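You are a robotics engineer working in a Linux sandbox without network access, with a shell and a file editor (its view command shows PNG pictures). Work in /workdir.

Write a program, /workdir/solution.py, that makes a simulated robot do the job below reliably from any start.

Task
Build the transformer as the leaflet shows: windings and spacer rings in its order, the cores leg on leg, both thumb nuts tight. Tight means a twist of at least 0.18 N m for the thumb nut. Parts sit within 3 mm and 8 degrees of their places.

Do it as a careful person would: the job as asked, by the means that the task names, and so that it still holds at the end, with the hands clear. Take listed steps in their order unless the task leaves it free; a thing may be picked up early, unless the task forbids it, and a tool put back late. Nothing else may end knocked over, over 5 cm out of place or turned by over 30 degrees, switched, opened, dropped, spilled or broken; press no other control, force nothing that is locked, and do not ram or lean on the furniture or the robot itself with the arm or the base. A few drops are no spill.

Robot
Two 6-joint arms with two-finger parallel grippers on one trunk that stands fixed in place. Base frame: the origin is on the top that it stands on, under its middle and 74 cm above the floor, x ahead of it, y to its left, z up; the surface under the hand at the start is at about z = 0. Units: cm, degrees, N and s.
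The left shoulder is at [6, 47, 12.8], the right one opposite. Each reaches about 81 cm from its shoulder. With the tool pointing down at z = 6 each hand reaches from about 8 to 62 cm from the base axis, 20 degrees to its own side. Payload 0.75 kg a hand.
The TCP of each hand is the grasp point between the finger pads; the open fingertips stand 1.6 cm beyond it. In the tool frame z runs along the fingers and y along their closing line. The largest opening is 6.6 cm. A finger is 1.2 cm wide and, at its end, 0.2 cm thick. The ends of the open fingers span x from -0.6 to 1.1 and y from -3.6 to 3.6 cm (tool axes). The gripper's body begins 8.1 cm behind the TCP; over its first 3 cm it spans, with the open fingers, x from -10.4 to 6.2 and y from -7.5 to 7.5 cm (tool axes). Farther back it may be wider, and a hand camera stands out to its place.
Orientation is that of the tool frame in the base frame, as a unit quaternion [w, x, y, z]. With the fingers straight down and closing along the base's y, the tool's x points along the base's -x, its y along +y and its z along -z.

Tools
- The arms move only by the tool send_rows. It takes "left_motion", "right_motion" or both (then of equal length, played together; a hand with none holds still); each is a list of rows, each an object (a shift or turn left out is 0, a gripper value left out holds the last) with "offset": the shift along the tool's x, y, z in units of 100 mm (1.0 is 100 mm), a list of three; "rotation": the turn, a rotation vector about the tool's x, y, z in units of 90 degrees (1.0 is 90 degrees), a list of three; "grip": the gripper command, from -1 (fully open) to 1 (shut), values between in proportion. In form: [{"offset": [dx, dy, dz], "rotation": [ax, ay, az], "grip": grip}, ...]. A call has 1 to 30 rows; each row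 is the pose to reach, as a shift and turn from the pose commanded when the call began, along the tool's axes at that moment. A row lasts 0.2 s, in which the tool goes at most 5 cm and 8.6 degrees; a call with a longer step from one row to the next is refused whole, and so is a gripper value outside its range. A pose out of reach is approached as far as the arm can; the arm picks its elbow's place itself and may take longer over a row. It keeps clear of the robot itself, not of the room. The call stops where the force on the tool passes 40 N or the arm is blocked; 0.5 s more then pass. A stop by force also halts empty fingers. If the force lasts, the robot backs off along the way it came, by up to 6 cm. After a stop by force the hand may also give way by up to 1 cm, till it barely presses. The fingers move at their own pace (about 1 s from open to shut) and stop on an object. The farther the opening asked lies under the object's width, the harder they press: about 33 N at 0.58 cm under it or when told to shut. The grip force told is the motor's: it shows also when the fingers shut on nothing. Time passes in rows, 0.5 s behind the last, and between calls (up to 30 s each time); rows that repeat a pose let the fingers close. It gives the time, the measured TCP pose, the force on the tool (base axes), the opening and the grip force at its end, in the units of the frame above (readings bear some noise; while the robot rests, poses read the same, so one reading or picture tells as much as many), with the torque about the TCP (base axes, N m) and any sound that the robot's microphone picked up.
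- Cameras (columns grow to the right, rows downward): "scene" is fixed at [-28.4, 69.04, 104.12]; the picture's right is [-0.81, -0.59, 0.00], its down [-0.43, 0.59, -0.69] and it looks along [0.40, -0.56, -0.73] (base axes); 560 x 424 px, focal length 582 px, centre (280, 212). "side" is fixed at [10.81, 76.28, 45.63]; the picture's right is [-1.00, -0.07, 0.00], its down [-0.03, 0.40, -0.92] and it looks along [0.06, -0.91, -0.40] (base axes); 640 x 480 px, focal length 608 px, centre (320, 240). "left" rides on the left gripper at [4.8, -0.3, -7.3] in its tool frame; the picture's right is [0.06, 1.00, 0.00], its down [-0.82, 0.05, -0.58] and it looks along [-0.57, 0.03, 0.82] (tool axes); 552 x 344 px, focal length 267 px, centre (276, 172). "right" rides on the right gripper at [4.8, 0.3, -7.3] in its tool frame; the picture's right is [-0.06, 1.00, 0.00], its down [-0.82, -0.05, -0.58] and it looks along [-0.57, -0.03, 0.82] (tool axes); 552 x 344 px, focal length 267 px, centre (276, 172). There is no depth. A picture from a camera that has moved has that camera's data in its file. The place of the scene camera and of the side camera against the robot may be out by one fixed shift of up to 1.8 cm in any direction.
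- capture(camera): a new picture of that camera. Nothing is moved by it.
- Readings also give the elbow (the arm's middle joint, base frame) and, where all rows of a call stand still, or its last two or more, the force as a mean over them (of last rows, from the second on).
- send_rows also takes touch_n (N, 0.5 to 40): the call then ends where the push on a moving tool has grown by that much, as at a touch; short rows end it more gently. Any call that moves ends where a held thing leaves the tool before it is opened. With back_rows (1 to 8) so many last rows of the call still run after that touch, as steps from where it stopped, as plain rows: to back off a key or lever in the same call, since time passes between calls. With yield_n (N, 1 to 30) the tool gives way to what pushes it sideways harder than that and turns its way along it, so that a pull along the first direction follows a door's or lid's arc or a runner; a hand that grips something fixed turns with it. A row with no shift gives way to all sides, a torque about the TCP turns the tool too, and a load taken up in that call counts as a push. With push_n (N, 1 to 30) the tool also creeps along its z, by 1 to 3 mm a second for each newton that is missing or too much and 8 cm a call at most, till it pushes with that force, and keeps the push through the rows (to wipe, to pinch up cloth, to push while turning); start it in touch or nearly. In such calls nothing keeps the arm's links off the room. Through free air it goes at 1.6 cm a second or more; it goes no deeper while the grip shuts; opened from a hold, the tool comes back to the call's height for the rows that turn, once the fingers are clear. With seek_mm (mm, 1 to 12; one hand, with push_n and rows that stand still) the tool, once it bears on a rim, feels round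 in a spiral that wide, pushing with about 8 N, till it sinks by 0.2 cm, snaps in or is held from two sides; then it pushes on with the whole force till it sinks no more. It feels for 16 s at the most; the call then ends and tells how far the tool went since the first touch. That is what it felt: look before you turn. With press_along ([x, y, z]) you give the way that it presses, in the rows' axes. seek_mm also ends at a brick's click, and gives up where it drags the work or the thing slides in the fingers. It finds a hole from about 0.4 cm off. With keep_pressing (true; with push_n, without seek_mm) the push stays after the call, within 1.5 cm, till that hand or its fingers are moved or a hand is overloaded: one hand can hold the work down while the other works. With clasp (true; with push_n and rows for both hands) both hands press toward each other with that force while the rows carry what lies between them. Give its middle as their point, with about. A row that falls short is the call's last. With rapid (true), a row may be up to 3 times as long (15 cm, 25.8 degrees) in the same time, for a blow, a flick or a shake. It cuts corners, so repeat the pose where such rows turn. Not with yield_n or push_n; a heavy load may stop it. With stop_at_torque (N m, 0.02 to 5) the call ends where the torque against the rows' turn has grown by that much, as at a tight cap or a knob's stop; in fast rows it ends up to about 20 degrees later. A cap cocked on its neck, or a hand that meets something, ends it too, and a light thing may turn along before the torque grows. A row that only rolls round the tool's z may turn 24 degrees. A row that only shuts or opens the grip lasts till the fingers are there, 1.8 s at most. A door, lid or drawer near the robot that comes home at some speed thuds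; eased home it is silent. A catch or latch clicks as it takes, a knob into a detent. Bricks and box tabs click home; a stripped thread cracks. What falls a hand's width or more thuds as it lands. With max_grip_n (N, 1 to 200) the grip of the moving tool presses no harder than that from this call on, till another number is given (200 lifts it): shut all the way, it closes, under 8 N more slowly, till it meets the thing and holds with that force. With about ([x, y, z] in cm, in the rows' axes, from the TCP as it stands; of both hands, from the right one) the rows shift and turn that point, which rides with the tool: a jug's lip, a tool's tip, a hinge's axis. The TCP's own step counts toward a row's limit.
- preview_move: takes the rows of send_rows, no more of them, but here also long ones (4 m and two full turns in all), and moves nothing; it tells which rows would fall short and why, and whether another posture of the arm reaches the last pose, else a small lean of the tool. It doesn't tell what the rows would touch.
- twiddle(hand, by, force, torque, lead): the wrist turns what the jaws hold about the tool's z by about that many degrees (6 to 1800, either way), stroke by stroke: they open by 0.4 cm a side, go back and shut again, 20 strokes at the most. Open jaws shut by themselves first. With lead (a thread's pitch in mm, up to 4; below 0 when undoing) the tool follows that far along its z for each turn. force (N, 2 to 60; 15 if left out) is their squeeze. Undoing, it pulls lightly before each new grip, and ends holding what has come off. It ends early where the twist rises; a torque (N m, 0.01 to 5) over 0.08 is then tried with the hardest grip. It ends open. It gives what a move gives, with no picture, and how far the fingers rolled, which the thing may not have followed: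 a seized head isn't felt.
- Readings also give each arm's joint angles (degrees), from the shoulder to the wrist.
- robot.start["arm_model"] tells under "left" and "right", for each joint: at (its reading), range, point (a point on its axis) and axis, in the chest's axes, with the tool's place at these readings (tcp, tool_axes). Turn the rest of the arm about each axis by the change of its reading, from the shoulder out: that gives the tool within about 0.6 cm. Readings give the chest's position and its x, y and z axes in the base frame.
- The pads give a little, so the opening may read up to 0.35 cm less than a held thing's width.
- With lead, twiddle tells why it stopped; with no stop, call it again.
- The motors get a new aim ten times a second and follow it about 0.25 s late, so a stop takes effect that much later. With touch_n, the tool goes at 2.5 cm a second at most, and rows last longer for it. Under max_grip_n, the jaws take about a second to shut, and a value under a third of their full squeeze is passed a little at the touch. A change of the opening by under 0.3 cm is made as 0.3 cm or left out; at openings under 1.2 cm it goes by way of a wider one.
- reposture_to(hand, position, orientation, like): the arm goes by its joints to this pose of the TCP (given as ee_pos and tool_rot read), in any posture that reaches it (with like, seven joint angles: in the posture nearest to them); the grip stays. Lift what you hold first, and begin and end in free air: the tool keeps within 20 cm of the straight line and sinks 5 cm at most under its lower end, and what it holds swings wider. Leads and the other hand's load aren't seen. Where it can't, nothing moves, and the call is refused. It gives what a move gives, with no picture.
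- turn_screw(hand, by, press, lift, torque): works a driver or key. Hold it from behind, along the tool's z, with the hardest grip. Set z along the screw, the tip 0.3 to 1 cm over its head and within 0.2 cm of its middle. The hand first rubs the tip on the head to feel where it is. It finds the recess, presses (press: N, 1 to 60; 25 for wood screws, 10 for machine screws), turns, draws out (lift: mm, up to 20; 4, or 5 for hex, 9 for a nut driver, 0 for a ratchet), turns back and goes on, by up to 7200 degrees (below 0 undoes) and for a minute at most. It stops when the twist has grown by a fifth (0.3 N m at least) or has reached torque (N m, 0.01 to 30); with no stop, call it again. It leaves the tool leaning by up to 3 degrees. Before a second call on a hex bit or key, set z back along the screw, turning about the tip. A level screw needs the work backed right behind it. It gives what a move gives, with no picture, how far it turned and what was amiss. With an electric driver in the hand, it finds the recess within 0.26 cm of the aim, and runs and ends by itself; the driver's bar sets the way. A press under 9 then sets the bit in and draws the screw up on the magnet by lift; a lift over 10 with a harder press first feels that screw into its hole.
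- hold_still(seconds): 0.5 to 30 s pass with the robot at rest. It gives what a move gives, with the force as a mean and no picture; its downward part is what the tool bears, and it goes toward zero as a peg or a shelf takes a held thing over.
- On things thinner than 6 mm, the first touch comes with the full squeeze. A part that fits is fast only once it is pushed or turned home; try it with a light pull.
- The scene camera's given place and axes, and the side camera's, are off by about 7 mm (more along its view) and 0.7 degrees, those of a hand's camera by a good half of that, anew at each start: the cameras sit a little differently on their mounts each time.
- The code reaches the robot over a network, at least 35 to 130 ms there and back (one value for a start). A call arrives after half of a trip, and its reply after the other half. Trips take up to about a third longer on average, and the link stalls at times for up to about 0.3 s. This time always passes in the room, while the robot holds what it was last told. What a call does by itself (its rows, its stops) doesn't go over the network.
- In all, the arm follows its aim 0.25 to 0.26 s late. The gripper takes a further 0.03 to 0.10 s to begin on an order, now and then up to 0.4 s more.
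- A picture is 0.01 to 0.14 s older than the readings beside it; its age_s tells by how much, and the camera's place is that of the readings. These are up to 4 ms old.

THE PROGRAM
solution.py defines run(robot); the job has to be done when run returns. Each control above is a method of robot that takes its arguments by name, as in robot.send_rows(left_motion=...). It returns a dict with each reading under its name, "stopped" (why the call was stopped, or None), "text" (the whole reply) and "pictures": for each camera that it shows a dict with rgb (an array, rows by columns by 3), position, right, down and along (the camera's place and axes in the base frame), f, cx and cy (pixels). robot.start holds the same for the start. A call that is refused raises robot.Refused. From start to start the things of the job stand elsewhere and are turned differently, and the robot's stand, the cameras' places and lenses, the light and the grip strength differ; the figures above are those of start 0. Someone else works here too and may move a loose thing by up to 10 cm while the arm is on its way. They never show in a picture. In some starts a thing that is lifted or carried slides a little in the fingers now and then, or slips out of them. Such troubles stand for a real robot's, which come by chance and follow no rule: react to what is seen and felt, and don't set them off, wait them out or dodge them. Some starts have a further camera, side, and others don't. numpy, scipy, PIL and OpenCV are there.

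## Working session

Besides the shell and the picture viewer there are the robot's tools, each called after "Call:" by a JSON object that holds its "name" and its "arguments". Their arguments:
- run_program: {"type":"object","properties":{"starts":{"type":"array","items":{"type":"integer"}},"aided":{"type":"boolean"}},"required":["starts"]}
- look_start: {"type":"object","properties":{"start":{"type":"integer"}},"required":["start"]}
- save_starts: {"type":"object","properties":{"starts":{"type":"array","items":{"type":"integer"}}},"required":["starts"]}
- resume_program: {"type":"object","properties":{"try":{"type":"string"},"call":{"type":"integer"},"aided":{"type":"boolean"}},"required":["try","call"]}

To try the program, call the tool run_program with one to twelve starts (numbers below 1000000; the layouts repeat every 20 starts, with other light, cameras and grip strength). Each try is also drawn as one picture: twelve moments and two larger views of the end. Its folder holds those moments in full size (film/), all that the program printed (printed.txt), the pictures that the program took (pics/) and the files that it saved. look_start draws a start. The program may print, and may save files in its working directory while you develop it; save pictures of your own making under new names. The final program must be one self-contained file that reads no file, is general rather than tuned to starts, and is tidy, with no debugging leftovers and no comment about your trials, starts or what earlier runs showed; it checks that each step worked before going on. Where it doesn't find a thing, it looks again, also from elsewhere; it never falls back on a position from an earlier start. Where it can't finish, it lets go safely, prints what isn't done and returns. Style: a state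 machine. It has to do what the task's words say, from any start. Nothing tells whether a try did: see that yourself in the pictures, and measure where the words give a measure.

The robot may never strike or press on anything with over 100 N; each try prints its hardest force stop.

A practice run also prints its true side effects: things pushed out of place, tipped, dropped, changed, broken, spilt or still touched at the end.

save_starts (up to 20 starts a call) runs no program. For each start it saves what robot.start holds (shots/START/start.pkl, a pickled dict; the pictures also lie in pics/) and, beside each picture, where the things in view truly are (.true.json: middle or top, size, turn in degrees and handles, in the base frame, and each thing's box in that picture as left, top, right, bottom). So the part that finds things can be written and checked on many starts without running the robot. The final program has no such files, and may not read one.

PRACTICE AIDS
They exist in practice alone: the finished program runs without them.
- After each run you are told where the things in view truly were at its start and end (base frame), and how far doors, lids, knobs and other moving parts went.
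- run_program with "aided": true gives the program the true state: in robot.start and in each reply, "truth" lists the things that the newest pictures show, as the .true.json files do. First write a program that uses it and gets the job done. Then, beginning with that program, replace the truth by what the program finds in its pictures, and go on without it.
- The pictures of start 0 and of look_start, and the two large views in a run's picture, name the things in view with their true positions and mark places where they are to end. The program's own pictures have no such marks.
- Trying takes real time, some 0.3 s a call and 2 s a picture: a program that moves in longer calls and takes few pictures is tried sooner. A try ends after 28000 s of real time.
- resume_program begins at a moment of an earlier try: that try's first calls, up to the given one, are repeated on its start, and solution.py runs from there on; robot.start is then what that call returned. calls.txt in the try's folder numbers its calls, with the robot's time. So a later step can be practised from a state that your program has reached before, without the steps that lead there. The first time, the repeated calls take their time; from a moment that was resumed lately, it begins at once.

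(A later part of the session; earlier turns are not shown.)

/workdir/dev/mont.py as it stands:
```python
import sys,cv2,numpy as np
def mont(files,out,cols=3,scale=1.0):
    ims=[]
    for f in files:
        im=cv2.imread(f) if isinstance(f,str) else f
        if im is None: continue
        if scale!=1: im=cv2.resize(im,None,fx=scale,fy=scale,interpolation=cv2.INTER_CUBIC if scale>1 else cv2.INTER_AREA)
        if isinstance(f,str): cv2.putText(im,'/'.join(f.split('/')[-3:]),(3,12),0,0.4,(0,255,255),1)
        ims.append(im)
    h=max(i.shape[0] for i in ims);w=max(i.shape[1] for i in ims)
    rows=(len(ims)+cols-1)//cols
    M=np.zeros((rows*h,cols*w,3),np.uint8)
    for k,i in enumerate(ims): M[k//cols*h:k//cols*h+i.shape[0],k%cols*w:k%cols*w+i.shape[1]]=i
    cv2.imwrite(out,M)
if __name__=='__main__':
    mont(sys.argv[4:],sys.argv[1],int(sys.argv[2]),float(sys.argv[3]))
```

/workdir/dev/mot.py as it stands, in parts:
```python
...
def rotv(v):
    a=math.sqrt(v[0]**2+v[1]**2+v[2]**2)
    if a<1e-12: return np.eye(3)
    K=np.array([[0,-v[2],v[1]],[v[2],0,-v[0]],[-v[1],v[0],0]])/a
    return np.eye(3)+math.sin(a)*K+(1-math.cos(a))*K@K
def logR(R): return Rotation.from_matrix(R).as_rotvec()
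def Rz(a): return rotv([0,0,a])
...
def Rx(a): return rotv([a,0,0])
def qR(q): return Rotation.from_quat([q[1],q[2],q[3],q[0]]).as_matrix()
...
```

```bash
cd /workdir; grep -h 'out of reach' runs/007*/log.txt | cut -c1-250 | head -5; python3 - <<'E'
import pickle,sys,cv2,re,numpy as np
sys.path.insert(0,'dev')
from mont import mont
ims=[]
for r in ('9','2'):
  L=pickle.load(open(f'runs/007_start{r}/log.pkl','rb'))
  C=[e for e in L if e['kind']=='cap']
  print(r,[(i,e['side'][0],e['tag']) for i,e in enumerate(C) if i==0 or C[i-1]['tag']!=e['tag']])
  for i,e in enumerate(C):
    if e['tag'] in('transformer base','fingers'): continue
    im=e['o']['pictures'][e['cam']]['rgb'][::-1,::-1,::-1][135:305,190:360].copy();cv2.putText(im,r+':'+str(i),(2,14),0,.5,(0,255,255),1);ims.append(im)
mont(ims,'dev/a.png',10)
E
```

```text
9 [(0, 'r', 'transformer base'), (7, 'r', 'spacer ring'), (13, 'r', 'red winding'), (19, 'r', 'clamp bar'), (25, 'r', 'fingers'), (31, 'l', 'transformer base'), (41, 'l', 'ferrite core'), (47, 'l', 'ferrite core2'), (53, 'l', 'coil former'), (59, 'l', 'taped winding'), (65, 'l', 'fingers')]
2 [(0, 'r', 'transformer base'), (10, 'r', 'spacer ring'), (16, 'r', 'red winding'), (22, 'r', 'thumb nut'), (24, 'r', 'fingers'), (30, 'l', 'transformer base'), (39, 'l', 'ferrite core'), (44, 'l', 'ferrite core2'), (50, 'l', 'coil former'), (56, 'l', 'taped winding'), (62, 'l', 'fingers')]
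```

View /workdir/dev/a.png

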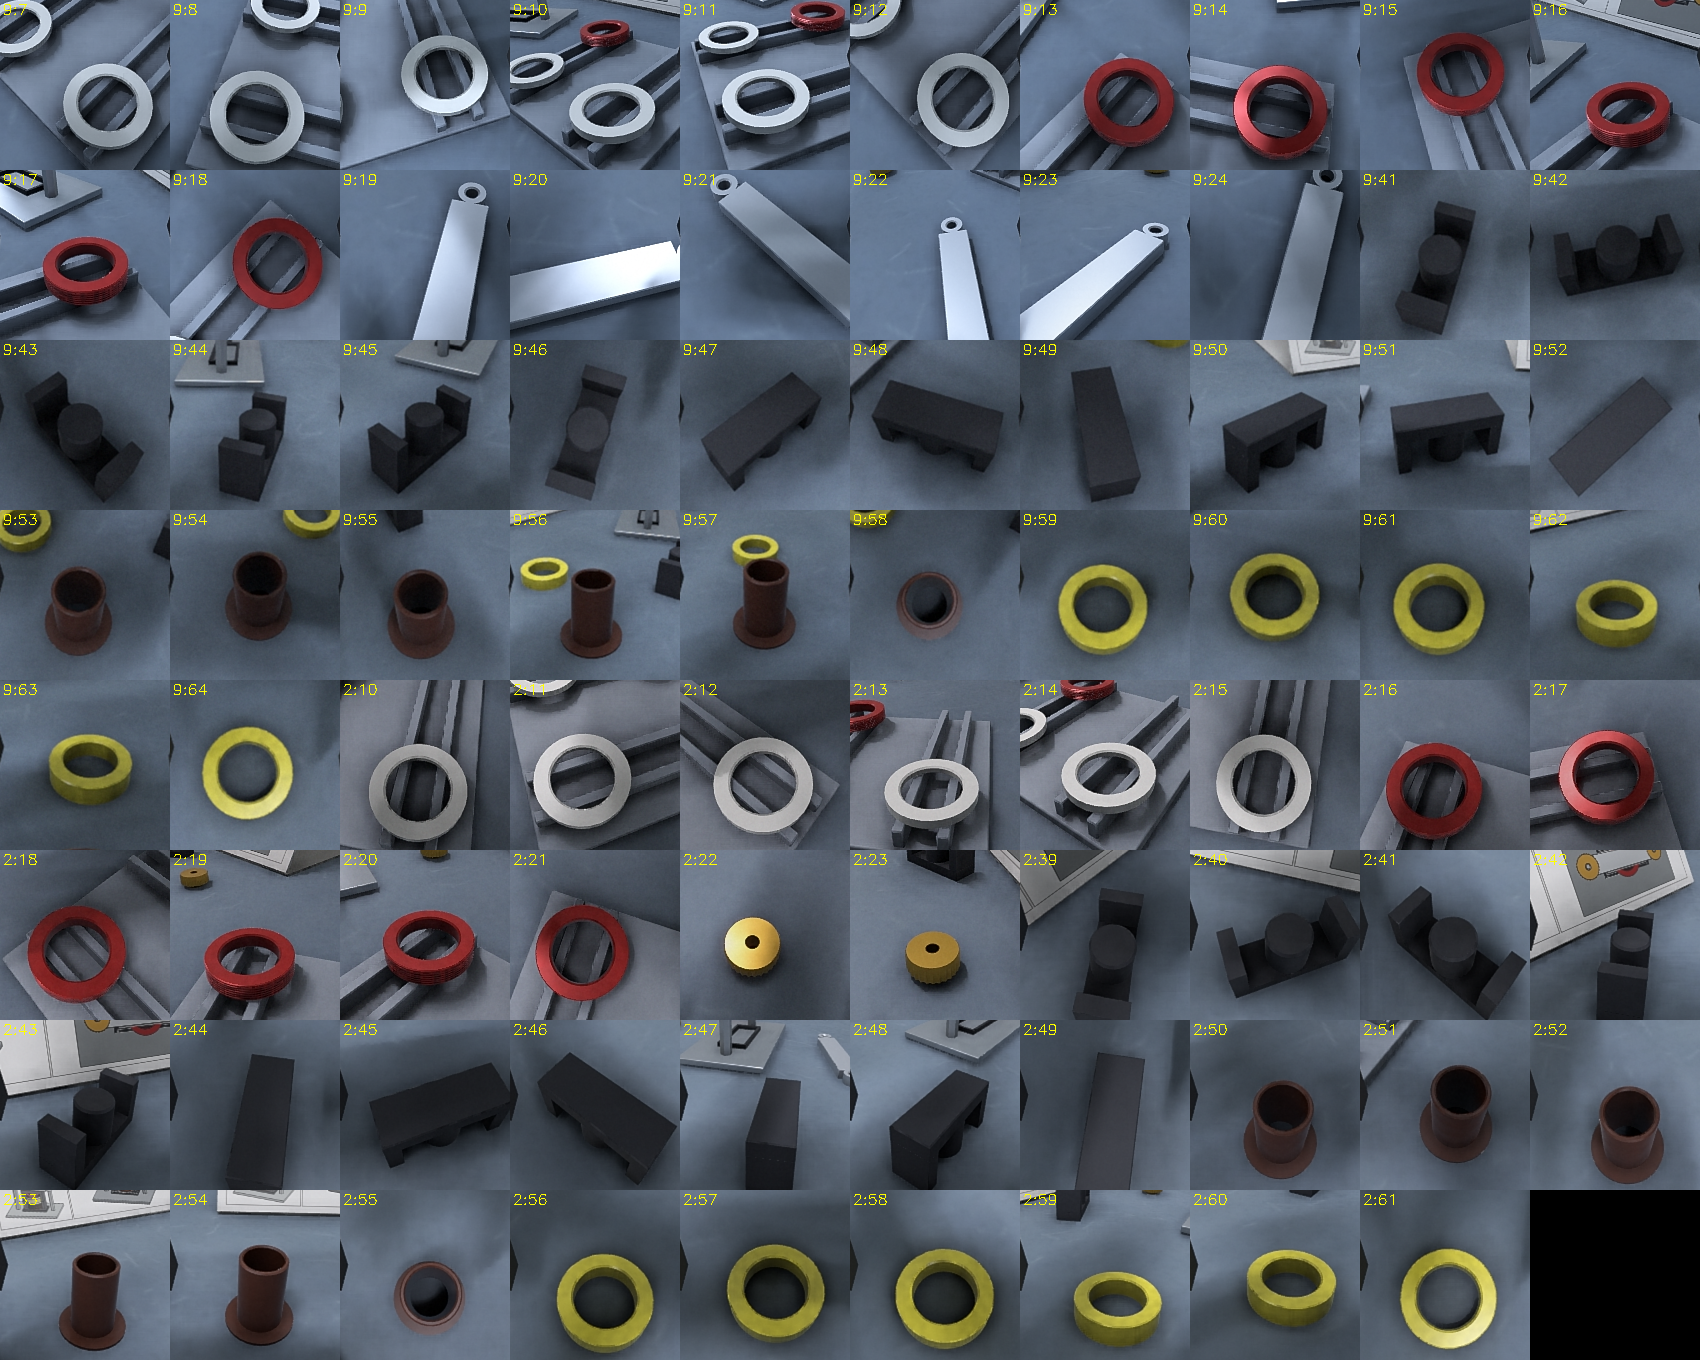

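```bash
cd /workdir; python3 - <<'E'
import pickle,sys,cv2,re,numpy as np
sys.path.insert(0,'dev')
from mont import mont
from mot import *
np.set_printoptions(precision=4,suppress=True)
L=pickle.load(open(f'runs/007_start2/log.pkl','rb'))
C=[e for e in L if e['kind']=='cap']
ims=[]
for i in (24,25,26,28):
    e=C[i];im=e['o']['pictures'][e['cam']]['rgb'][:,:,::-1];print(e['last']['right_width'])
    im=((im/255.)**.55*255).astype(np.uint8);im=cv2.resize(im,None,fx=1.6,fy=1.6,interpolation=cv2.INTER_CUBIC);ims.append(im)
mont(ims,'dev/a.png',2)
for r in (2,9,10):
  L=pickle.load(open(f'runs/007_start{r}/log.pkl','rb'))
  for s in ('left','right'):
    X=[];Y=[]
    for e in L:
        if e['kind']=='cap' and e['side']==s:
            P=e['o']['pictures'][s];R=qR(e['last'][s+'_tool_rot']);X.append(R.T@(P['position']-np.array(e['last'][s+'_ee_pos'])));Y.append(R.T@np.c_[P['right'],P['down'],P['along']])
    print(r,s,np.mean(X,0),np.std(X,0),np.mean(Y,0).T.ravel(),np.std(Y,0).max())
E
```

```text
6.59
4.99
3.31
0.0
2 left [ 4.78   -0.3383 -7.2259] [0.0174 0.0163 0.0138] [ 0.0607  0.9982  0.0005 -0.8167  0.0499 -0.5749 -0.5739  0.0345  0.8182] 0.0008435479573117034
2 right [ 4.7681  0.2688 -7.2991] [0.0183 0.0189 0.0102] [-0.0592  0.9983 -0.0003 -0.817  -0.0487 -0.5746 -0.5736 -0.0338  0.8185] 0.0008134412430180223
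9 left [ 4.7773 -0.3345 -7.2312] [0.0145 0.014  0.0162] [ 0.0613  0.9981  0.0015 -0.8165  0.051  -0.5751 -0.5741  0.034   0.8181] 0.0012464885851880692
9 right [ 4.7702  0.2698 -7.3049] [0.0166 0.0251 0.026 ] [-0.0585  0.9983  0.0003 -0.8176 -0.0478 -0.5738 -0.5728 -0.0338  0.819 ] 0.001653102553874791
10 left [ 4.781  -0.3342 -7.2262] [0.0166 0.0144 0.0126] [ 0.0587  0.9983  0.0008 -0.8169  0.0485 -0.5748 -0.5738  0.0331  0.8183] 0.0009812063808335607
10 right [ 4.768   0.2727 -7.3059] [0.0172 0.0171 0.0174] [-0.0611  0.9981 -0.0001 -0.817  -0.0501 -0.5744 -0.5733 -0.0351  0.8186] 0.0010347392124920932
```

View /workdir/dev/a.png

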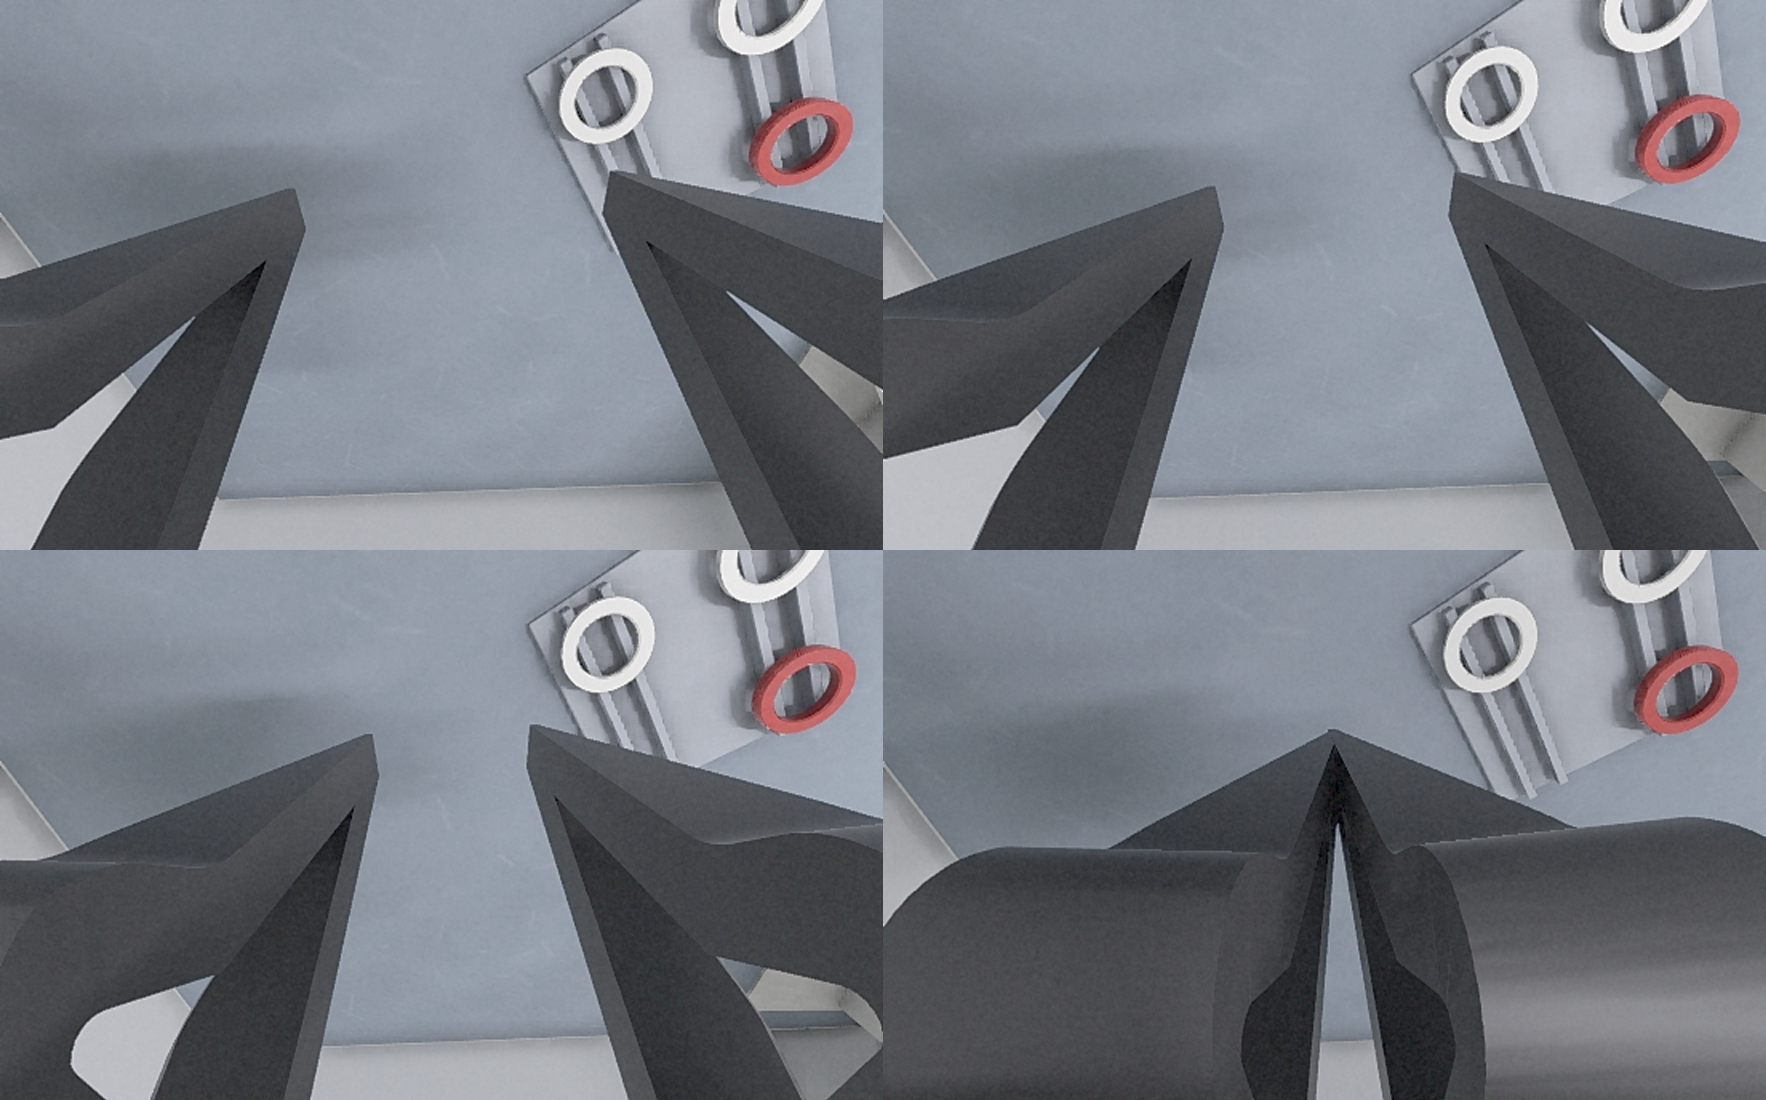

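```bash
cd /workdir; cat > dev/trk.py <<'E'
import math, numpy as np, cv2
from mot import rotv,logR,Rz,Rx,Ry,D,qR
def pose(R=np.eye(3),p=(0,0,0)):
    T=np.eye(4);T[:3,:3]=R;T[:3,3]=p;return T
def inv(T): return pose(T[:3,:3].T,-T[:3,:3].T@T[:3,3])
def app(T,P): return P@T[:3,:3].T+T[:3,3]
def twist(x): return pose(rotv(x[3:6]),x[:3])
def untwist(T): return np.r_[T[:3,3],logR(T[:3,:3])]
class Shape:
    def __init__(s,step=.25):
        s.prisms=[];s.tubes=[];s.P=[];s.U=[];s.step=step;s.cnt=None;s.k=0
    def count(s,length,least=2):
        if s.cnt is None: s.made=getattr(s,'made',[])+[max(least,round(length/s.step))];return s.made[-1]
        s.k+=1;return s.cnt[s.k-1]
    def line(s,a,b):
        a=np.array(a,float);b=np.array(b,float);L=np.linalg.norm(b-a);n=s.count(L)
        s.P.append(a+np.outer((np.arange(n)+.5)/n,b-a));s.U.append(np.tile((b-a)/L,(n,1)))
    def circle(s,x,y,z,r):
        n=s.count(2*np.pi*r,12);a=np.arange(n)*2*np.pi/n
        s.P.append(np.c_[x+r*np.cos(a),y+r*np.sin(a),np.full(n,z)]);s.U.append(np.c_[-np.sin(a),np.cos(a),np.zeros(n)])
    def cage(s,A,B):
        for i in range(len(A)):
            s.line(A[i-1],A[i]);s.line(B[i-1],B[i]);s.line(A[i],B[i])
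    def prism(s,poly,z0,z1,edges=True):
        poly=np.array(poly,float);e=np.roll(poly,-1,0)-poly;n=np.c_[e[:,1],-e[:,0]];n/=np.linalg.norm(n,axis=1)[:,None]
        s.prisms.append(np.r_[np.c_[n,np.zeros(len(n)),(n*poly).sum(1)],[[0,0,1,z1],[0,0,-1,-z0]]])
        if edges: s.cage([(*p,z0) for p in poly],[(*p,z1) for p in poly])
    def box(s,x0,x1,y0,y1,z0,z1,edges=True): s.prism([(x0,y0),(x1,y0),(x1,y1),(x0,y1)],z0,z1,edges)
    def tube(s,x,y,ri,ro,z0,z1,ends=(0,1)):
        s.tubes.append((x,y,ri,ro,z0,z1,s.count(z1-z0,1)))
        for k in ends:
            for r in (ri,ro):
                if r: s.circle(x,y,(z0,z1)[k],r)
    def samples(s,eye):
        P=list(s.P);U=list(s.U)
        for x,y,ri,ro,z0,z1,n in s.tubes:
            d=eye[:2]-(x,y);a=math.atan2(d[1],d[0]);b=math.acos(min(1,ro/np.hypot(*d)))
            for c in (a-b,a+b):
                P.append(np.c_[np.full(n,x+ro*math.cos(c)),np.full(n,y+ro*math.sin(c)),z0+(np.arange(n)+.5)/n*(z1-z0)]);U.append(np.tile([0,0,1.],(n,1)))
        return np.vstack(P),np.vstack(U)
    def depth(s,eye,d):
        best=np.full(len(d),np.inf)
        with np.errstate(divide='ignore',invalid='ignore'):
            for H in s.prisms:
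                den=d@H[:,:3].T+1e-12;t=(H[:,3]-H[:,:3]@eye)/den
                a=np.where(den<0,t,0).max(1);b=np.where(den>0,t,np.inf).min(1)
                best=np.where((a<b)&(a<best),a,best)
            for x,y,ri,ro,z0,z1,_ in s.tubes:
                o=eye[:2]-(x,y);A=d[:,0]**2+d[:,1]**2+1e-12;m=-(d[:,:2]@o)/A;h2=m*m-(o@o)/A
                u=(z0-eye[2])/d[:,2];v=(z1-eye[2])/d[:,2];w=np.sqrt(h2+ro*ro/A)
                a=np.maximum(np.maximum(np.minimum(u,v),m-w),0);b=np.minimum(np.maximum(u,v),m+w)
                if ri:
                    w=np.sqrt(h2+ri*ri/A);a=np.where((a>m-w)&(a<m+w),m+w,a)
                best=np.where((a<b)&(a<best),a,best)
        return best
class View:
    def __init__(s,P):
        s.rgb=P['rgb'];s.f=P['f'];s.c=np.array([P['cx'],P['cy']])-.5
        u,_,v=np.linalg.svd(np.c_[P['right'],P['down'],P['along']]);s.T=pose(u@v,P['position'])
        s.im=cv2.GaussianBlur(s.rgb.astype(np.float32),(0,0),.6);s.h,s.w=s.rgb.shape[:2];s.mask=np.zeros((s.h,s.w),np.uint8)
    def proj(s,X): return X[:,:2]/X[:,2:]*s.f+s.c
    def rays(s,uv): return np.c_[(uv-s.c)/s.f,np.ones(len(uv))]
    def free(s,uv):
        i=np.rint(uv).astype(int);ok=(i[:,0]>=1)&(i[:,0]<s.w-1)&(i[:,1]>=1)&(i[:,1]<s.h-1)
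        ok[ok]=s.mask[i[ok,1],i[ok,0]]==0
        return ok
def visible(v,sh,T,others=(),gap=2.5):
    Ti=inv(T);eye=Ti[:3,3];P,U=sh.samples(eye);X=app(T,P);idx=np.flatnonzero(X[:,2]>1)
    uv=v.proj(X[idx]);t=v.proj(X[idx]+U[idx]@T[:3,:3].T*.01)-uv;L=np.linalg.norm(t,axis=1)+1e-9;n=np.c_[t[:,1],-t[:,0]]/L[:,None]
    fore=L*X[idx,2]/v.f*100
    k=v.free(uv+gap*n)&v.free(uv-gap*n)&(fore>.25);idx,uv,n,fore=idx[k],uv[k],n[k],fore[k];z=X[idx,2]
    off=np.array([0,-gap,-.6,.6,gap]);rays=v.rays((uv[None]+off[:,None,None]*n[None]).reshape(-1,2))
    dep=sh.depth(eye,rays@Ti[:3,:3].T).reshape(5,-1);hit=np.isfinite(dep)
    k=(dep[0]>z-.03)&(hit[1]==hit[2])&(hit[3]==hit[4])&(hit[2]|hit[3])
    for o,To in others:
        Oi=inv(To);k&=(o.depth(Oi[:3,3],rays@Oi[:3,:3].T).reshape(5,-1)[[0,1,4]]>z-.25).all(0)
    n=np.where((hit[3]&~hit[2])[:,None],-n,n);sil=hit[2]!=hit[3]
    idx,uv,n,sil,fore=idx[k],uv[k],n[k],sil[k],fore[k]
    if len(idx):
        dd=uv[None]-uv[:,None];along=np.abs(dd[...,0]*n[:,None,1]-dd[...,1]*n[:,None,0]);across=np.abs((dd*n[:,None]).sum(2))
        reach=(sh.step*v.f/X[idx,2]*.6)[None]
        near=np.where((along<reach)&(across>.7)&(np.abs(n@n.T)>.8),across,99).min(1)
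    else: near=np.zeros(0)
    return idx,P[idx],uv,n,sil,near,fore
def profile(v,uv,n,rng):
    s=np.arange(-rng-1,rng+1.01,.5);t=np.c_[-n[:,1],n[:,0]]
    G=(uv[:,None,None]+s[None,None,:,None]*n[:,None,None]+np.array([-1.2,0,1.2])[None,:,None,None]*t[:,None,None]).astype(np.float32)
    pr=cv2.remap(v.im,G.reshape(-1,len(s),2),None,cv2.INTER_LINEAR,borderMode=cv2.BORDER_REPLICATE).reshape(len(uv),3,len(s),3).mean(1)
    g=np.linalg.norm(pr[:,2:]-pr[:,:-2],axis=2);lum=pr[:,1:-1].mean(2)
    a,b,c=g[:,:-2],g[:,1:-1],g[:,2:];pk=(b>=a)&(b>c)
    pos=s[2:-2]+.25*(a-c)/np.minimum(a-2*b+c,-1e-6)
    return np.where(pk,pos,s[2:-2]),np.where(pk,b/np.sqrt(lum[:,1:-1]+20),0)
def jac(v,T,P,n):
    X=app(T,P);g=np.c_[n,-(n*X[:,:2]).sum(1)/X[:,2]]*(v.f/X[:,2:]);g=g@T[:3,:3]
    return np.c_[g,np.cross(P,g)]
def shift(v,sh,T,rng,others=()):
    idx,P,uv,n,sil,near,fore=visible(v,sh,T,others)
    if len(idx)<10: return T
    im=cv2.GaussianBlur(v.im,(0,0),1.2);gx=cv2.Sobel(im,cv2.CV_32F,1,0)/8;gy=cv2.Sobel(im,cv2.CV_32F,0,1)/8
    a,b,c=(gx*gx).sum(2),(gx*gy).sum(2),(gy*gy).sum(2);nrm=(a+c+.3*(im.mean(2)+20))/(v.mask==0).clip(1e-6)
    F=np.pad(np.dstack([(a-c)/nrm,2*b/nrm]),((rng,rng),(rng,rng),(0,0)));S=np.zeros((2*rng+1,2*rng+1))
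    for (x,y),m,w in zip(np.rint(uv).astype(int),n,np.where(sil,1,.5)*fore):
        S+=F[y:y+2*rng+1,x:x+2*rng+1]@np.array([m[0]**2-m[1]**2,2*m[0]*m[1]])*w
    y,x=np.unravel_index(S.argmax(),S.shape);T=T.copy();T[:2,3]+=np.array([x-rng,y-rng])*app(T,P)[:,2].mean()/v.f
    return T
def fit(v,sh,T,T0,W,others=(),ranges=(7,4,2.5,2)):
    out=None
    for rng in ranges:
        idx,P,uv,n,sil,near,fore=visible(v,sh,T,others)
        if len(idx)<8: return T,None
        pos,st=profile(v,uv,n,rng);base=np.where(sil,1,.5)*np.where(near<3,.25,1)*fore
        q=st**2/(st**2+.5**2)*(st>.2)
        for sg in (rng*.6,rng*.4,rng*.3,rng*.25):
            cur=((v.proj(app(T,P))-uv)*n).sum(1);r=pos-cur[:,None]
            sc=q*np.sqrt(st/(st.max(1,keepdims=True)+1e-9))/(1+(r/sg)**2)**2;k=sc.argmax(1);i=np.arange(len(k));r=r[i,k];w=sc[i,k]*base/.5**2
            Jm=jac(v,T,P,n);H=Jm.T@(Jm*w[:,None]);e=untwist(inv(T)@T0)
            T=T@twist(np.linalg.solve(H+W,Jm.T@(w*r)+W@e))
        good=(np.abs(r)<1)&(sc[i,k]>0)
        out=dict(idx=idx,uv=uv+n*pos[i,k][:,None],n=n,w=w,r=r,H=H,sup=(good*base).sum()/base.sum(),good=good,sil=sil,rms=np.sqrt((w*r*r).sum()/(w.sum()+1e-9)))
    return T,out
def draw(v,items,scale=3,crop=True,gamma=.7):
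    im=cv2.resize(((v.rgb[:,:,::-1]/255.)**gamma*255).astype(np.uint8),None,fx=scale,fy=scale,interpolation=cv2.INTER_CUBIC);A=[]
    for sh,T,*o in items:
        idx,P,uv,n,sil,near,fore=visible(v,sh,T,o[0] if o else ())
        for p,s in zip(uv,sil): cv2.circle(im,tuple(np.rint(((p+.5)*scale-.5)*16).astype(int)),14,(0,255,0) if s else (255,0,255),-1,cv2.LINE_AA,4)
        A.append(uv)
    A=np.vstack(A)
    if crop and len(A):
        a=np.maximum((A.min(0)-12)*scale,0).astype(int);b=((A.max(0)+12)*scale).astype(int);im=im[a[1]:b[1],a[0]:b[0]]
    return im
E
cat > dev/shapes.py <<'E'
from trk import *
def mk(fn,g,cnt=None):
    s=Shape(.3 if fn in(base,rest) else .22);s.cnt=cnt;fn(s,**g);return s
def ring(s,ri,ro,h): s.tube(0,0,ri,ro,0,h)
def former(s,ri,ro,h,rf,tf): s.tube(0,0,ri,ro,tf,h);s.tube(0,0,ri,rf,0,tf)
def core(s,L,w,h,t,xi,r,hc):
    s.box(-L,L,-w,w,0,t,False);s.box(xi,L,-w,w,t,h,False);s.box(-L,-xi,-w,w,t,h,False);s.tube(0,0,0,r,t,hc)
    U=[(-L,0),(L,0),(L,h),(xi,h),(xi,t),(-xi,t),(-xi,h),(-L,h)]
    s.cage([(x,-w,z) for x,z in U],[(x,w,z) for x,z in U])
def base(s,L,w,t,xi,yi,xo,yo,hf,sx,rh,hh,rp,hp):
    s.box(-L,L,-w,w,0,t)
    for a in (-1,1):
        s.box(*sorted((a*xi,a*xo)),-yo,yo,t,hf,False);s.box(-xo,xo,*sorted((a*yi,a*yo)),t,hf,False)
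        s.prism([(a*sx+rh*math.cos(k*np.pi/3),rh*math.sin(k*np.pi/3)) for k in range(6)],t,hh);s.tube(a*sx,0,0,rp,hh,hp,(1,))
    for x,y in ((xi,yi),(xo,yo)):
        c=[(-x,-y),(x,-y),(x,y),(-x,y)];s.cage([(*p,t) for p in c],[(*p,hf) for p in c])
def bar(s,L,w,h,sx,ri,ro,z0,z1):
    s.box(-L,L,-w,w,0,h)
    for a in (-1,1): s.tube(a*sx,0,ri,ro,z0,z1)
def rest(s,L,t,h,a,b,rw,rl):
    s.box(-L,L,-L,L,0,t)
    for x in (-a,-b,a,b): s.box(x-rw,x+rw,-rl,rl,t,h)
G={'transformer base':(base,dict(L=7.2,w=4.2,t=.6,xi=3.1,yi=1.1,xo=3.4,yo=1.4,hf=.9,sx=5.,rh=.58,hh=7.,rp=.3,hp=8.75)),
'ferrite core':(core,dict(L=3.,w=1.,h=3.1,t=.8,xi=2.2,r=1.1,hc=3.1)),
'coil former':(former,dict(ri=1.15,ro=1.35,h=4.4,rf=2.1,tf=.15)),
'taped winding':(ring,dict(ri=1.45,ro=2.1,h=1.1)),'copper winding':(ring,dict(ri=1.45,ro=2.1,h=1.4)),'red winding':(ring,dict(ri=1.45,ro=2.1,h=.8)),'spacer ring':(ring,dict(ri=1.45,ro=2.1,h=.4)),
'thumb nut':(ring,dict(ri=.3,ro=1.3,h=1.3)),
'clamp bar':(bar,dict(L=4.2,w=1.,h=.9,sx=5.,ri=.4,ro=.75,z0=.0,z1=.9)),
'ribbed parts rest':(rest,dict(L=6.2,t=.3,h=1.4,a=2.8,b=4.4,rw=.2,rl=5.8))}
def truthpose(t):
    R=Rz(t['yaw']*D)@(Rx(np.pi) if t['tilt']>90 else np.eye(3));return pose(R,np.array(t['centre'])-R[:,2]*t['size'][2]/2)
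E
cat > dev/fing.py <<'E'
import pickle,sys,glob
from trk import *
from mont import mont
from scipy.optimize import least_squares
np.set_printoptions(precision=3,suppress=True,linewidth=200)
# views: (key, View, width, mount)
V=[]
for r in (2,9,10):
    L=pickle.load(open(f'../runs/007_start{r}/log.pkl','rb'))
    for e in L:
        if e['kind']=='cap' and e['tag']=='fingers' and e['last'][e['side']+'_width']>1:
            s=e['side'];v=View(e['o']['pictures'][s]);V.append(((r,s),v,e['last'][s+'_width']))
for r in range(20):
    if r in (2,9,10): continue
    st=pickle.load(open(f'../shots/{r}/start.pkl','rb'))
    for s in('left','right'): V.append(((r,s),View(st['pictures'][s]),st[s+'_width']))
def orth(M): u,_,v=np.linalg.svd(M);return u@v
M={'left':pose(orth(np.array([[.06,.9982,.0009],[-.8167,.0498,-.5749],[-.5739,.0339,.8182]]).T),[4.78,-.335,-7.228]),'right':pose(orth(np.array([[-.06,.9982,0],[-.8172,-.0489,-.5743],[-.5732,-.0342,.8187]]).T),[4.769,.27,-7.303])}
def lines(x,w):
    A,A2,B=x[0:3],x[3:6],x[6:9];C=np.r_[x[9:11],-2.];E=np.r_[x[11:13],-2.]
    out=[]
    for g in (1,-1):
        f=lambda p:np.array([p[0],g*(p[1]+w/2),p[2]])
        out+=[(f(A2),f(C),26),(f(A),f(B),8),(f(B),f(E),26)]
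    return out
def pts(x,w):
    P=[];U=[]
    for a,b,n in lines(x,w):
        t=np.linspace(.06,1,n) if n>8 else np.linspace(.2,.8,n)
        P.append(a+np.outer(t,b-a));U.append(np.tile(b-a,(n,1)))
    return np.vstack(P),np.vstack(U)
x=np.array([.6,0,1.6,.6,.15,1.6,-.6,0,1.6,1.1,2.2,-1.3,.15])
keys=sorted({k for k,_,_ in V});mx={k:np.zeros(6) for k in keys}
def PR(v,T,P,U):
    X=app(T,P);uv=v.proj(X);t=v.proj(X+U@T[:3,:3].T*.01)-uv;t/=np.linalg.norm(t,axis=1)[:,None];return uv,np.c_[t[:,1],-t[:,0]]
x0=x.copy()
for rng in (25,14,8,4,3,2):
    obs=[]
    for k,v,w in V:
        T=inv(M[k[1]]@twist(mx[k]));uv,n=PR(v,T,*pts(x,w));pos,st=profile(v,uv,n,rng)
        j=st.argmax(1);i=np.arange(len(j));ok=v.free(uv)&(st[i,j]>.8)&(uv[:,1]<330)
        obs.append((uv+n*pos[i,j][:,None],n,ok))
    def res(z):
        xx=z[:13];R=[(xx-x0)/np.array([.3,.3,.3,.3,.1,.3,.3,.3,.3,2,2,2,2])*.3,[(xx[0]-xx[3])*30,(xx[2]-xx[5])*30]]
        for i,k in enumerate(keys): R.append(z[13+6*i:19+6*i]/np.array([.25]*3+[.3*D]*3)*.5)
        for (k,v,w),(m,n,ok) in zip(V,obs):
            i=keys.index(k);T=inv(M[k[1]]@twist(z[13+6*i:19+6*i]));R.append(((v.proj(app(T,pts(xx,w)[0]))-m)*n).sum(1)[ok])
        return np.concatenate(R)
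    z=least_squares(res,np.r_[x,np.concatenate([mx[k] for k in keys])],loss='cauchy',f_scale=max(.5,rng/5),max_nfev=12,x_scale=np.r_[np.ones(13),np.tile([1,1,1,.05,.05,.05],len(keys))]);r=z.fun;z=z.x;x=z[:13]
    for i,k in enumerate(keys): mx[k]=z[13+6*i:19+6*i]
    print(rng,x,np.median(np.abs(r)))
A=np.array([mx[k] for k in keys])*[1,1,1,1/D,1/D,1/D];print(A[::2].mean(0),A[1::2].mean(0),A.std(0),np.abs(A).max(0))
ims=[]
for k,v,w in [V[i] for i in (0,3,5,8,40,41)]:
    im=v.rgb[:,:,::-1].copy();uv=v.proj(app(inv(M[k[1]]@twist(mx[k])),pts(x,w)[0]))
    for p in uv: cv2.circle(im,tuple(np.rint(p).astype(int)),1,(0,255,0),-1)
    ims.append(im)
mont(ims,'a.png',3)
pickle.dump((x,mx,M),open('fing.pkl','wb'))
E
cd dev; time python3 fing.py
```

```text
25 [ 0.827 -0.064  1.715  0.795  0.412  1.515 -0.382  0.073  1.482  1.434  2.013 -1.483  0.334] 0.47935162437154677
14 [ 0.768 -0.033  1.604  0.77   0.222  1.762 -0.178  0.008  1.855  1.551  1.746 -1.506  0.352] 0.14267190067829638
8 [ 0.55  -0.001  1.783  0.554 -0.199  2.799 -0.198 -0.005  1.77   1.544  1.794 -1.543  0.363] 0.09661814362294974
4 [-2.089 -0.034  1.639 -2.088 -5.733 15.685 -0.208 -0.012  1.715  1.511  1.824 -1.559  0.366] 0.08920199461481428
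3 [-0.738  0.109  2.197 -0.738 -2.398  8.505 -0.241 -0.005  1.725  1.524  1.787 -1.585  0.367] 0.09826641074773515
2 [ 0.657 -0.216  0.642  0.658 -0.047  2.229 -0.287 -0.002  1.683  1.5    1.796 -1.617  0.368] 0.09511805170942635
[ 0.055  0.033  0.108 -0.423 -0.112  0.321] [ 0.003 -0.058  0.193 -0.039 -0.221 -0.004] [0.297 0.341 0.517 1.424 0.867 0.98 ] [1.349 1.442 1.731 8.978 5.319 6.135]
real	1m59.675s
user	2m12.983s
sys	0m0.939s
```

View /workdir/dev/a.png

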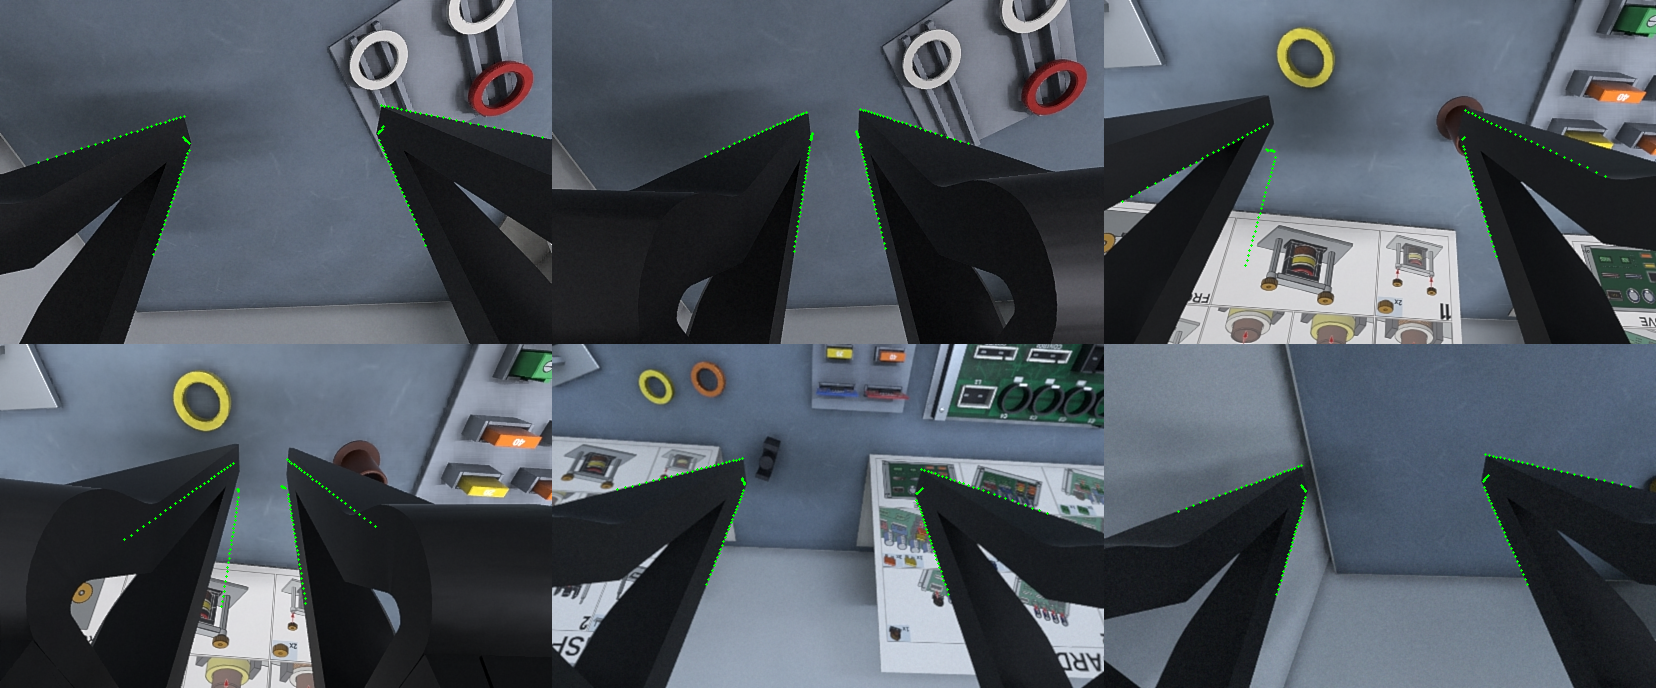

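```bash
cd /workdir/dev; python3 - <<'E'
s=open('fing.py').read()
a=s.index('def lines');b=s.index('A=np.array([mx')
s=s[:a]+'''
def lines(x,w):
    A=np.array([x[0],x[1],x[7]]);A2=A+[0,x[8],0];B=np.array([x[2],x[1],x[7]]);C=np.r_[x[3:5],-2.];E=np.r_[x[5:7],-2.]
    f=lambda p,g:np.array([p[0],g*(p[1]+w/2),p[2]])
    return [(f(a,g),f(b,g),n,sg*g) for g in (1,-1) for a,b,n,sg in ((A2,C,20,1),(A,B,8,-1),(B,E,20,-1))]
def pts(x,w):
    P=[];U=[]
    for a,b,n,sg in lines(x,w):
        t=np.linspace(.06,1,n) if n>8 else np.linspace(.2,.8,n)
        P.append(a+np.outer(t,b-a));U.append(np.tile((b-a)*sg,(n,1)))
    return np.vstack(P),np.vstack(U)
x=np.array([.75,0,-.35,1.5,1.8,-1.55,.36,1.6,.15])
keys=sorted({k for k,_,_ in V});mx={k:np.zeros(6) for k in keys}
def PR(v,T,P,U):
    X=app(T,P);uv=v.proj(X);t=v.proj(X+U@T[:3,:3].T*.01)-uv;t/=np.linalg.norm(t,axis=1)[:,None];return uv,np.c_[t[:,1],-t[:,0]]
x0=x.copy()
for k in keys:
    v,w=[(v,w) for kk,v,w in V if kk==k][0];P,U=pts(x,w);lum=np.log(cv2.GaussianBlur(v.im.mean(2),(0,0),1.5)+10)
    T=inv(M[k[1]]);uv,n=PR(v,T,P,U);X=app(T,P)
    g=np.stack(np.meshgrid(*[np.arange(-1,1.01,.1)]*3),-1).reshape(-1,3)
    uv=v.proj((X[None]+g[:,None]).reshape(-1,3)).reshape(len(g),-1,2)
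    S=lambda u:cv2.remap(lum,u.astype(np.float32),None,cv2.INTER_LINEAR,borderMode=cv2.BORDER_REPLICATE)
    sc=np.clip(S(uv+2.5*n)-S(uv-2.5*n),-.6,.6).mean(1);mx[k][:3]=-g[sc.argmax()]
for rng in (5,3,2,2):
    obs=[]
    for k,v,w in V:
        T=inv(M[k[1]]@twist(mx[k]));uv,n=PR(v,T,*pts(x,w));pos,st=profile(v,uv,n,rng)
        j=st.argmax(1);i=np.arange(len(j));ok=v.free(uv)&(st[i,j]>.8)&(uv[:,1]<330)
        obs.append((uv+n*pos[i,j][:,None],n,ok))
    for it in range(5):
        N=9+6*len(keys);H=np.zeros((N,N));b=np.zeros(N);sg=np.r_[[.3,.1,.3,2,2,2,2,.3,.2],np.tile([.25]*3+[.3*D]*3,len(keys))]
        z=np.r_[x-x0,np.concatenate([mx[k] for k in keys])];H+=np.diag(sg**-2.);b-=z/sg**2;RR=[]
        for (k,v,w),(m,n,ok) in zip(V,obs):
            i=keys.index(k);f=lambda y:((v.proj(app(inv(M[k[1]]@twist(y[9:])),pts(y[:9],w)[0]))-m)*n).sum(1)[ok]
            y=np.r_[x,mx[k]];r=f(y);Jm=np.array([(f(y+1e-5*e)-r)/1e-5 for e in np.eye(15)]).T;wt=1/(1+(r/(rng/5))**2)/.5**2
            ix=np.r_[0:9,9+6*i:15+6*i];H[np.ix_(ix,ix)]+=Jm.T@(Jm*wt[:,None]);b[ix]-=Jm.T@(wt*r);RR.append(r)
        d=np.linalg.solve(H,b);x=x+d[:9]
        for i,k in enumerate(keys): mx[k]=mx[k]+d[9+6*i:15+6*i]
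    print(rng,x,np.median(np.abs(np.concatenate(RR))))
print(np.sqrt(np.diag(np.linalg.inv(H)))[:9],np.array([np.median(np.abs(r)) for r in RR]).max())
'''+s[b:]
open('fing.py','w').write(s)
E
time python3 fing.py
```

```text
5 [ 0.857 -0.017 -0.134  1.586  1.782 -1.468  0.358  1.674  0.172] 0.09060055481853253
3 [ 0.848 -0.015 -0.134  1.577  1.777 -1.458  0.355  1.647  0.195] 0.0782441064127508
2 [ 0.847 -0.015 -0.134  1.576  1.782 -1.459  0.355  1.648  0.198] 0.07549351295522508
2 [ 0.847 -0.015 -0.134  1.576  1.781 -1.459  0.356  1.648  0.198] 0.07574739160180713
[0.04  0.002 0.04  0.04  0.022 0.042 0.005 0.04  0.018] 0.21851492089450422
[ 0.019  0.107 -0.06   0.03   0.161  0.009] [ 0.007 -0.097  0.066 -0.06  -0.232  0.017] [0.222 0.256 0.524 0.22  0.248 0.196] [0.467 0.504 1.575 0.431 0.54  0.466]
real	0m4.972s
user	0m4.814s
sys	0m0.525s
```

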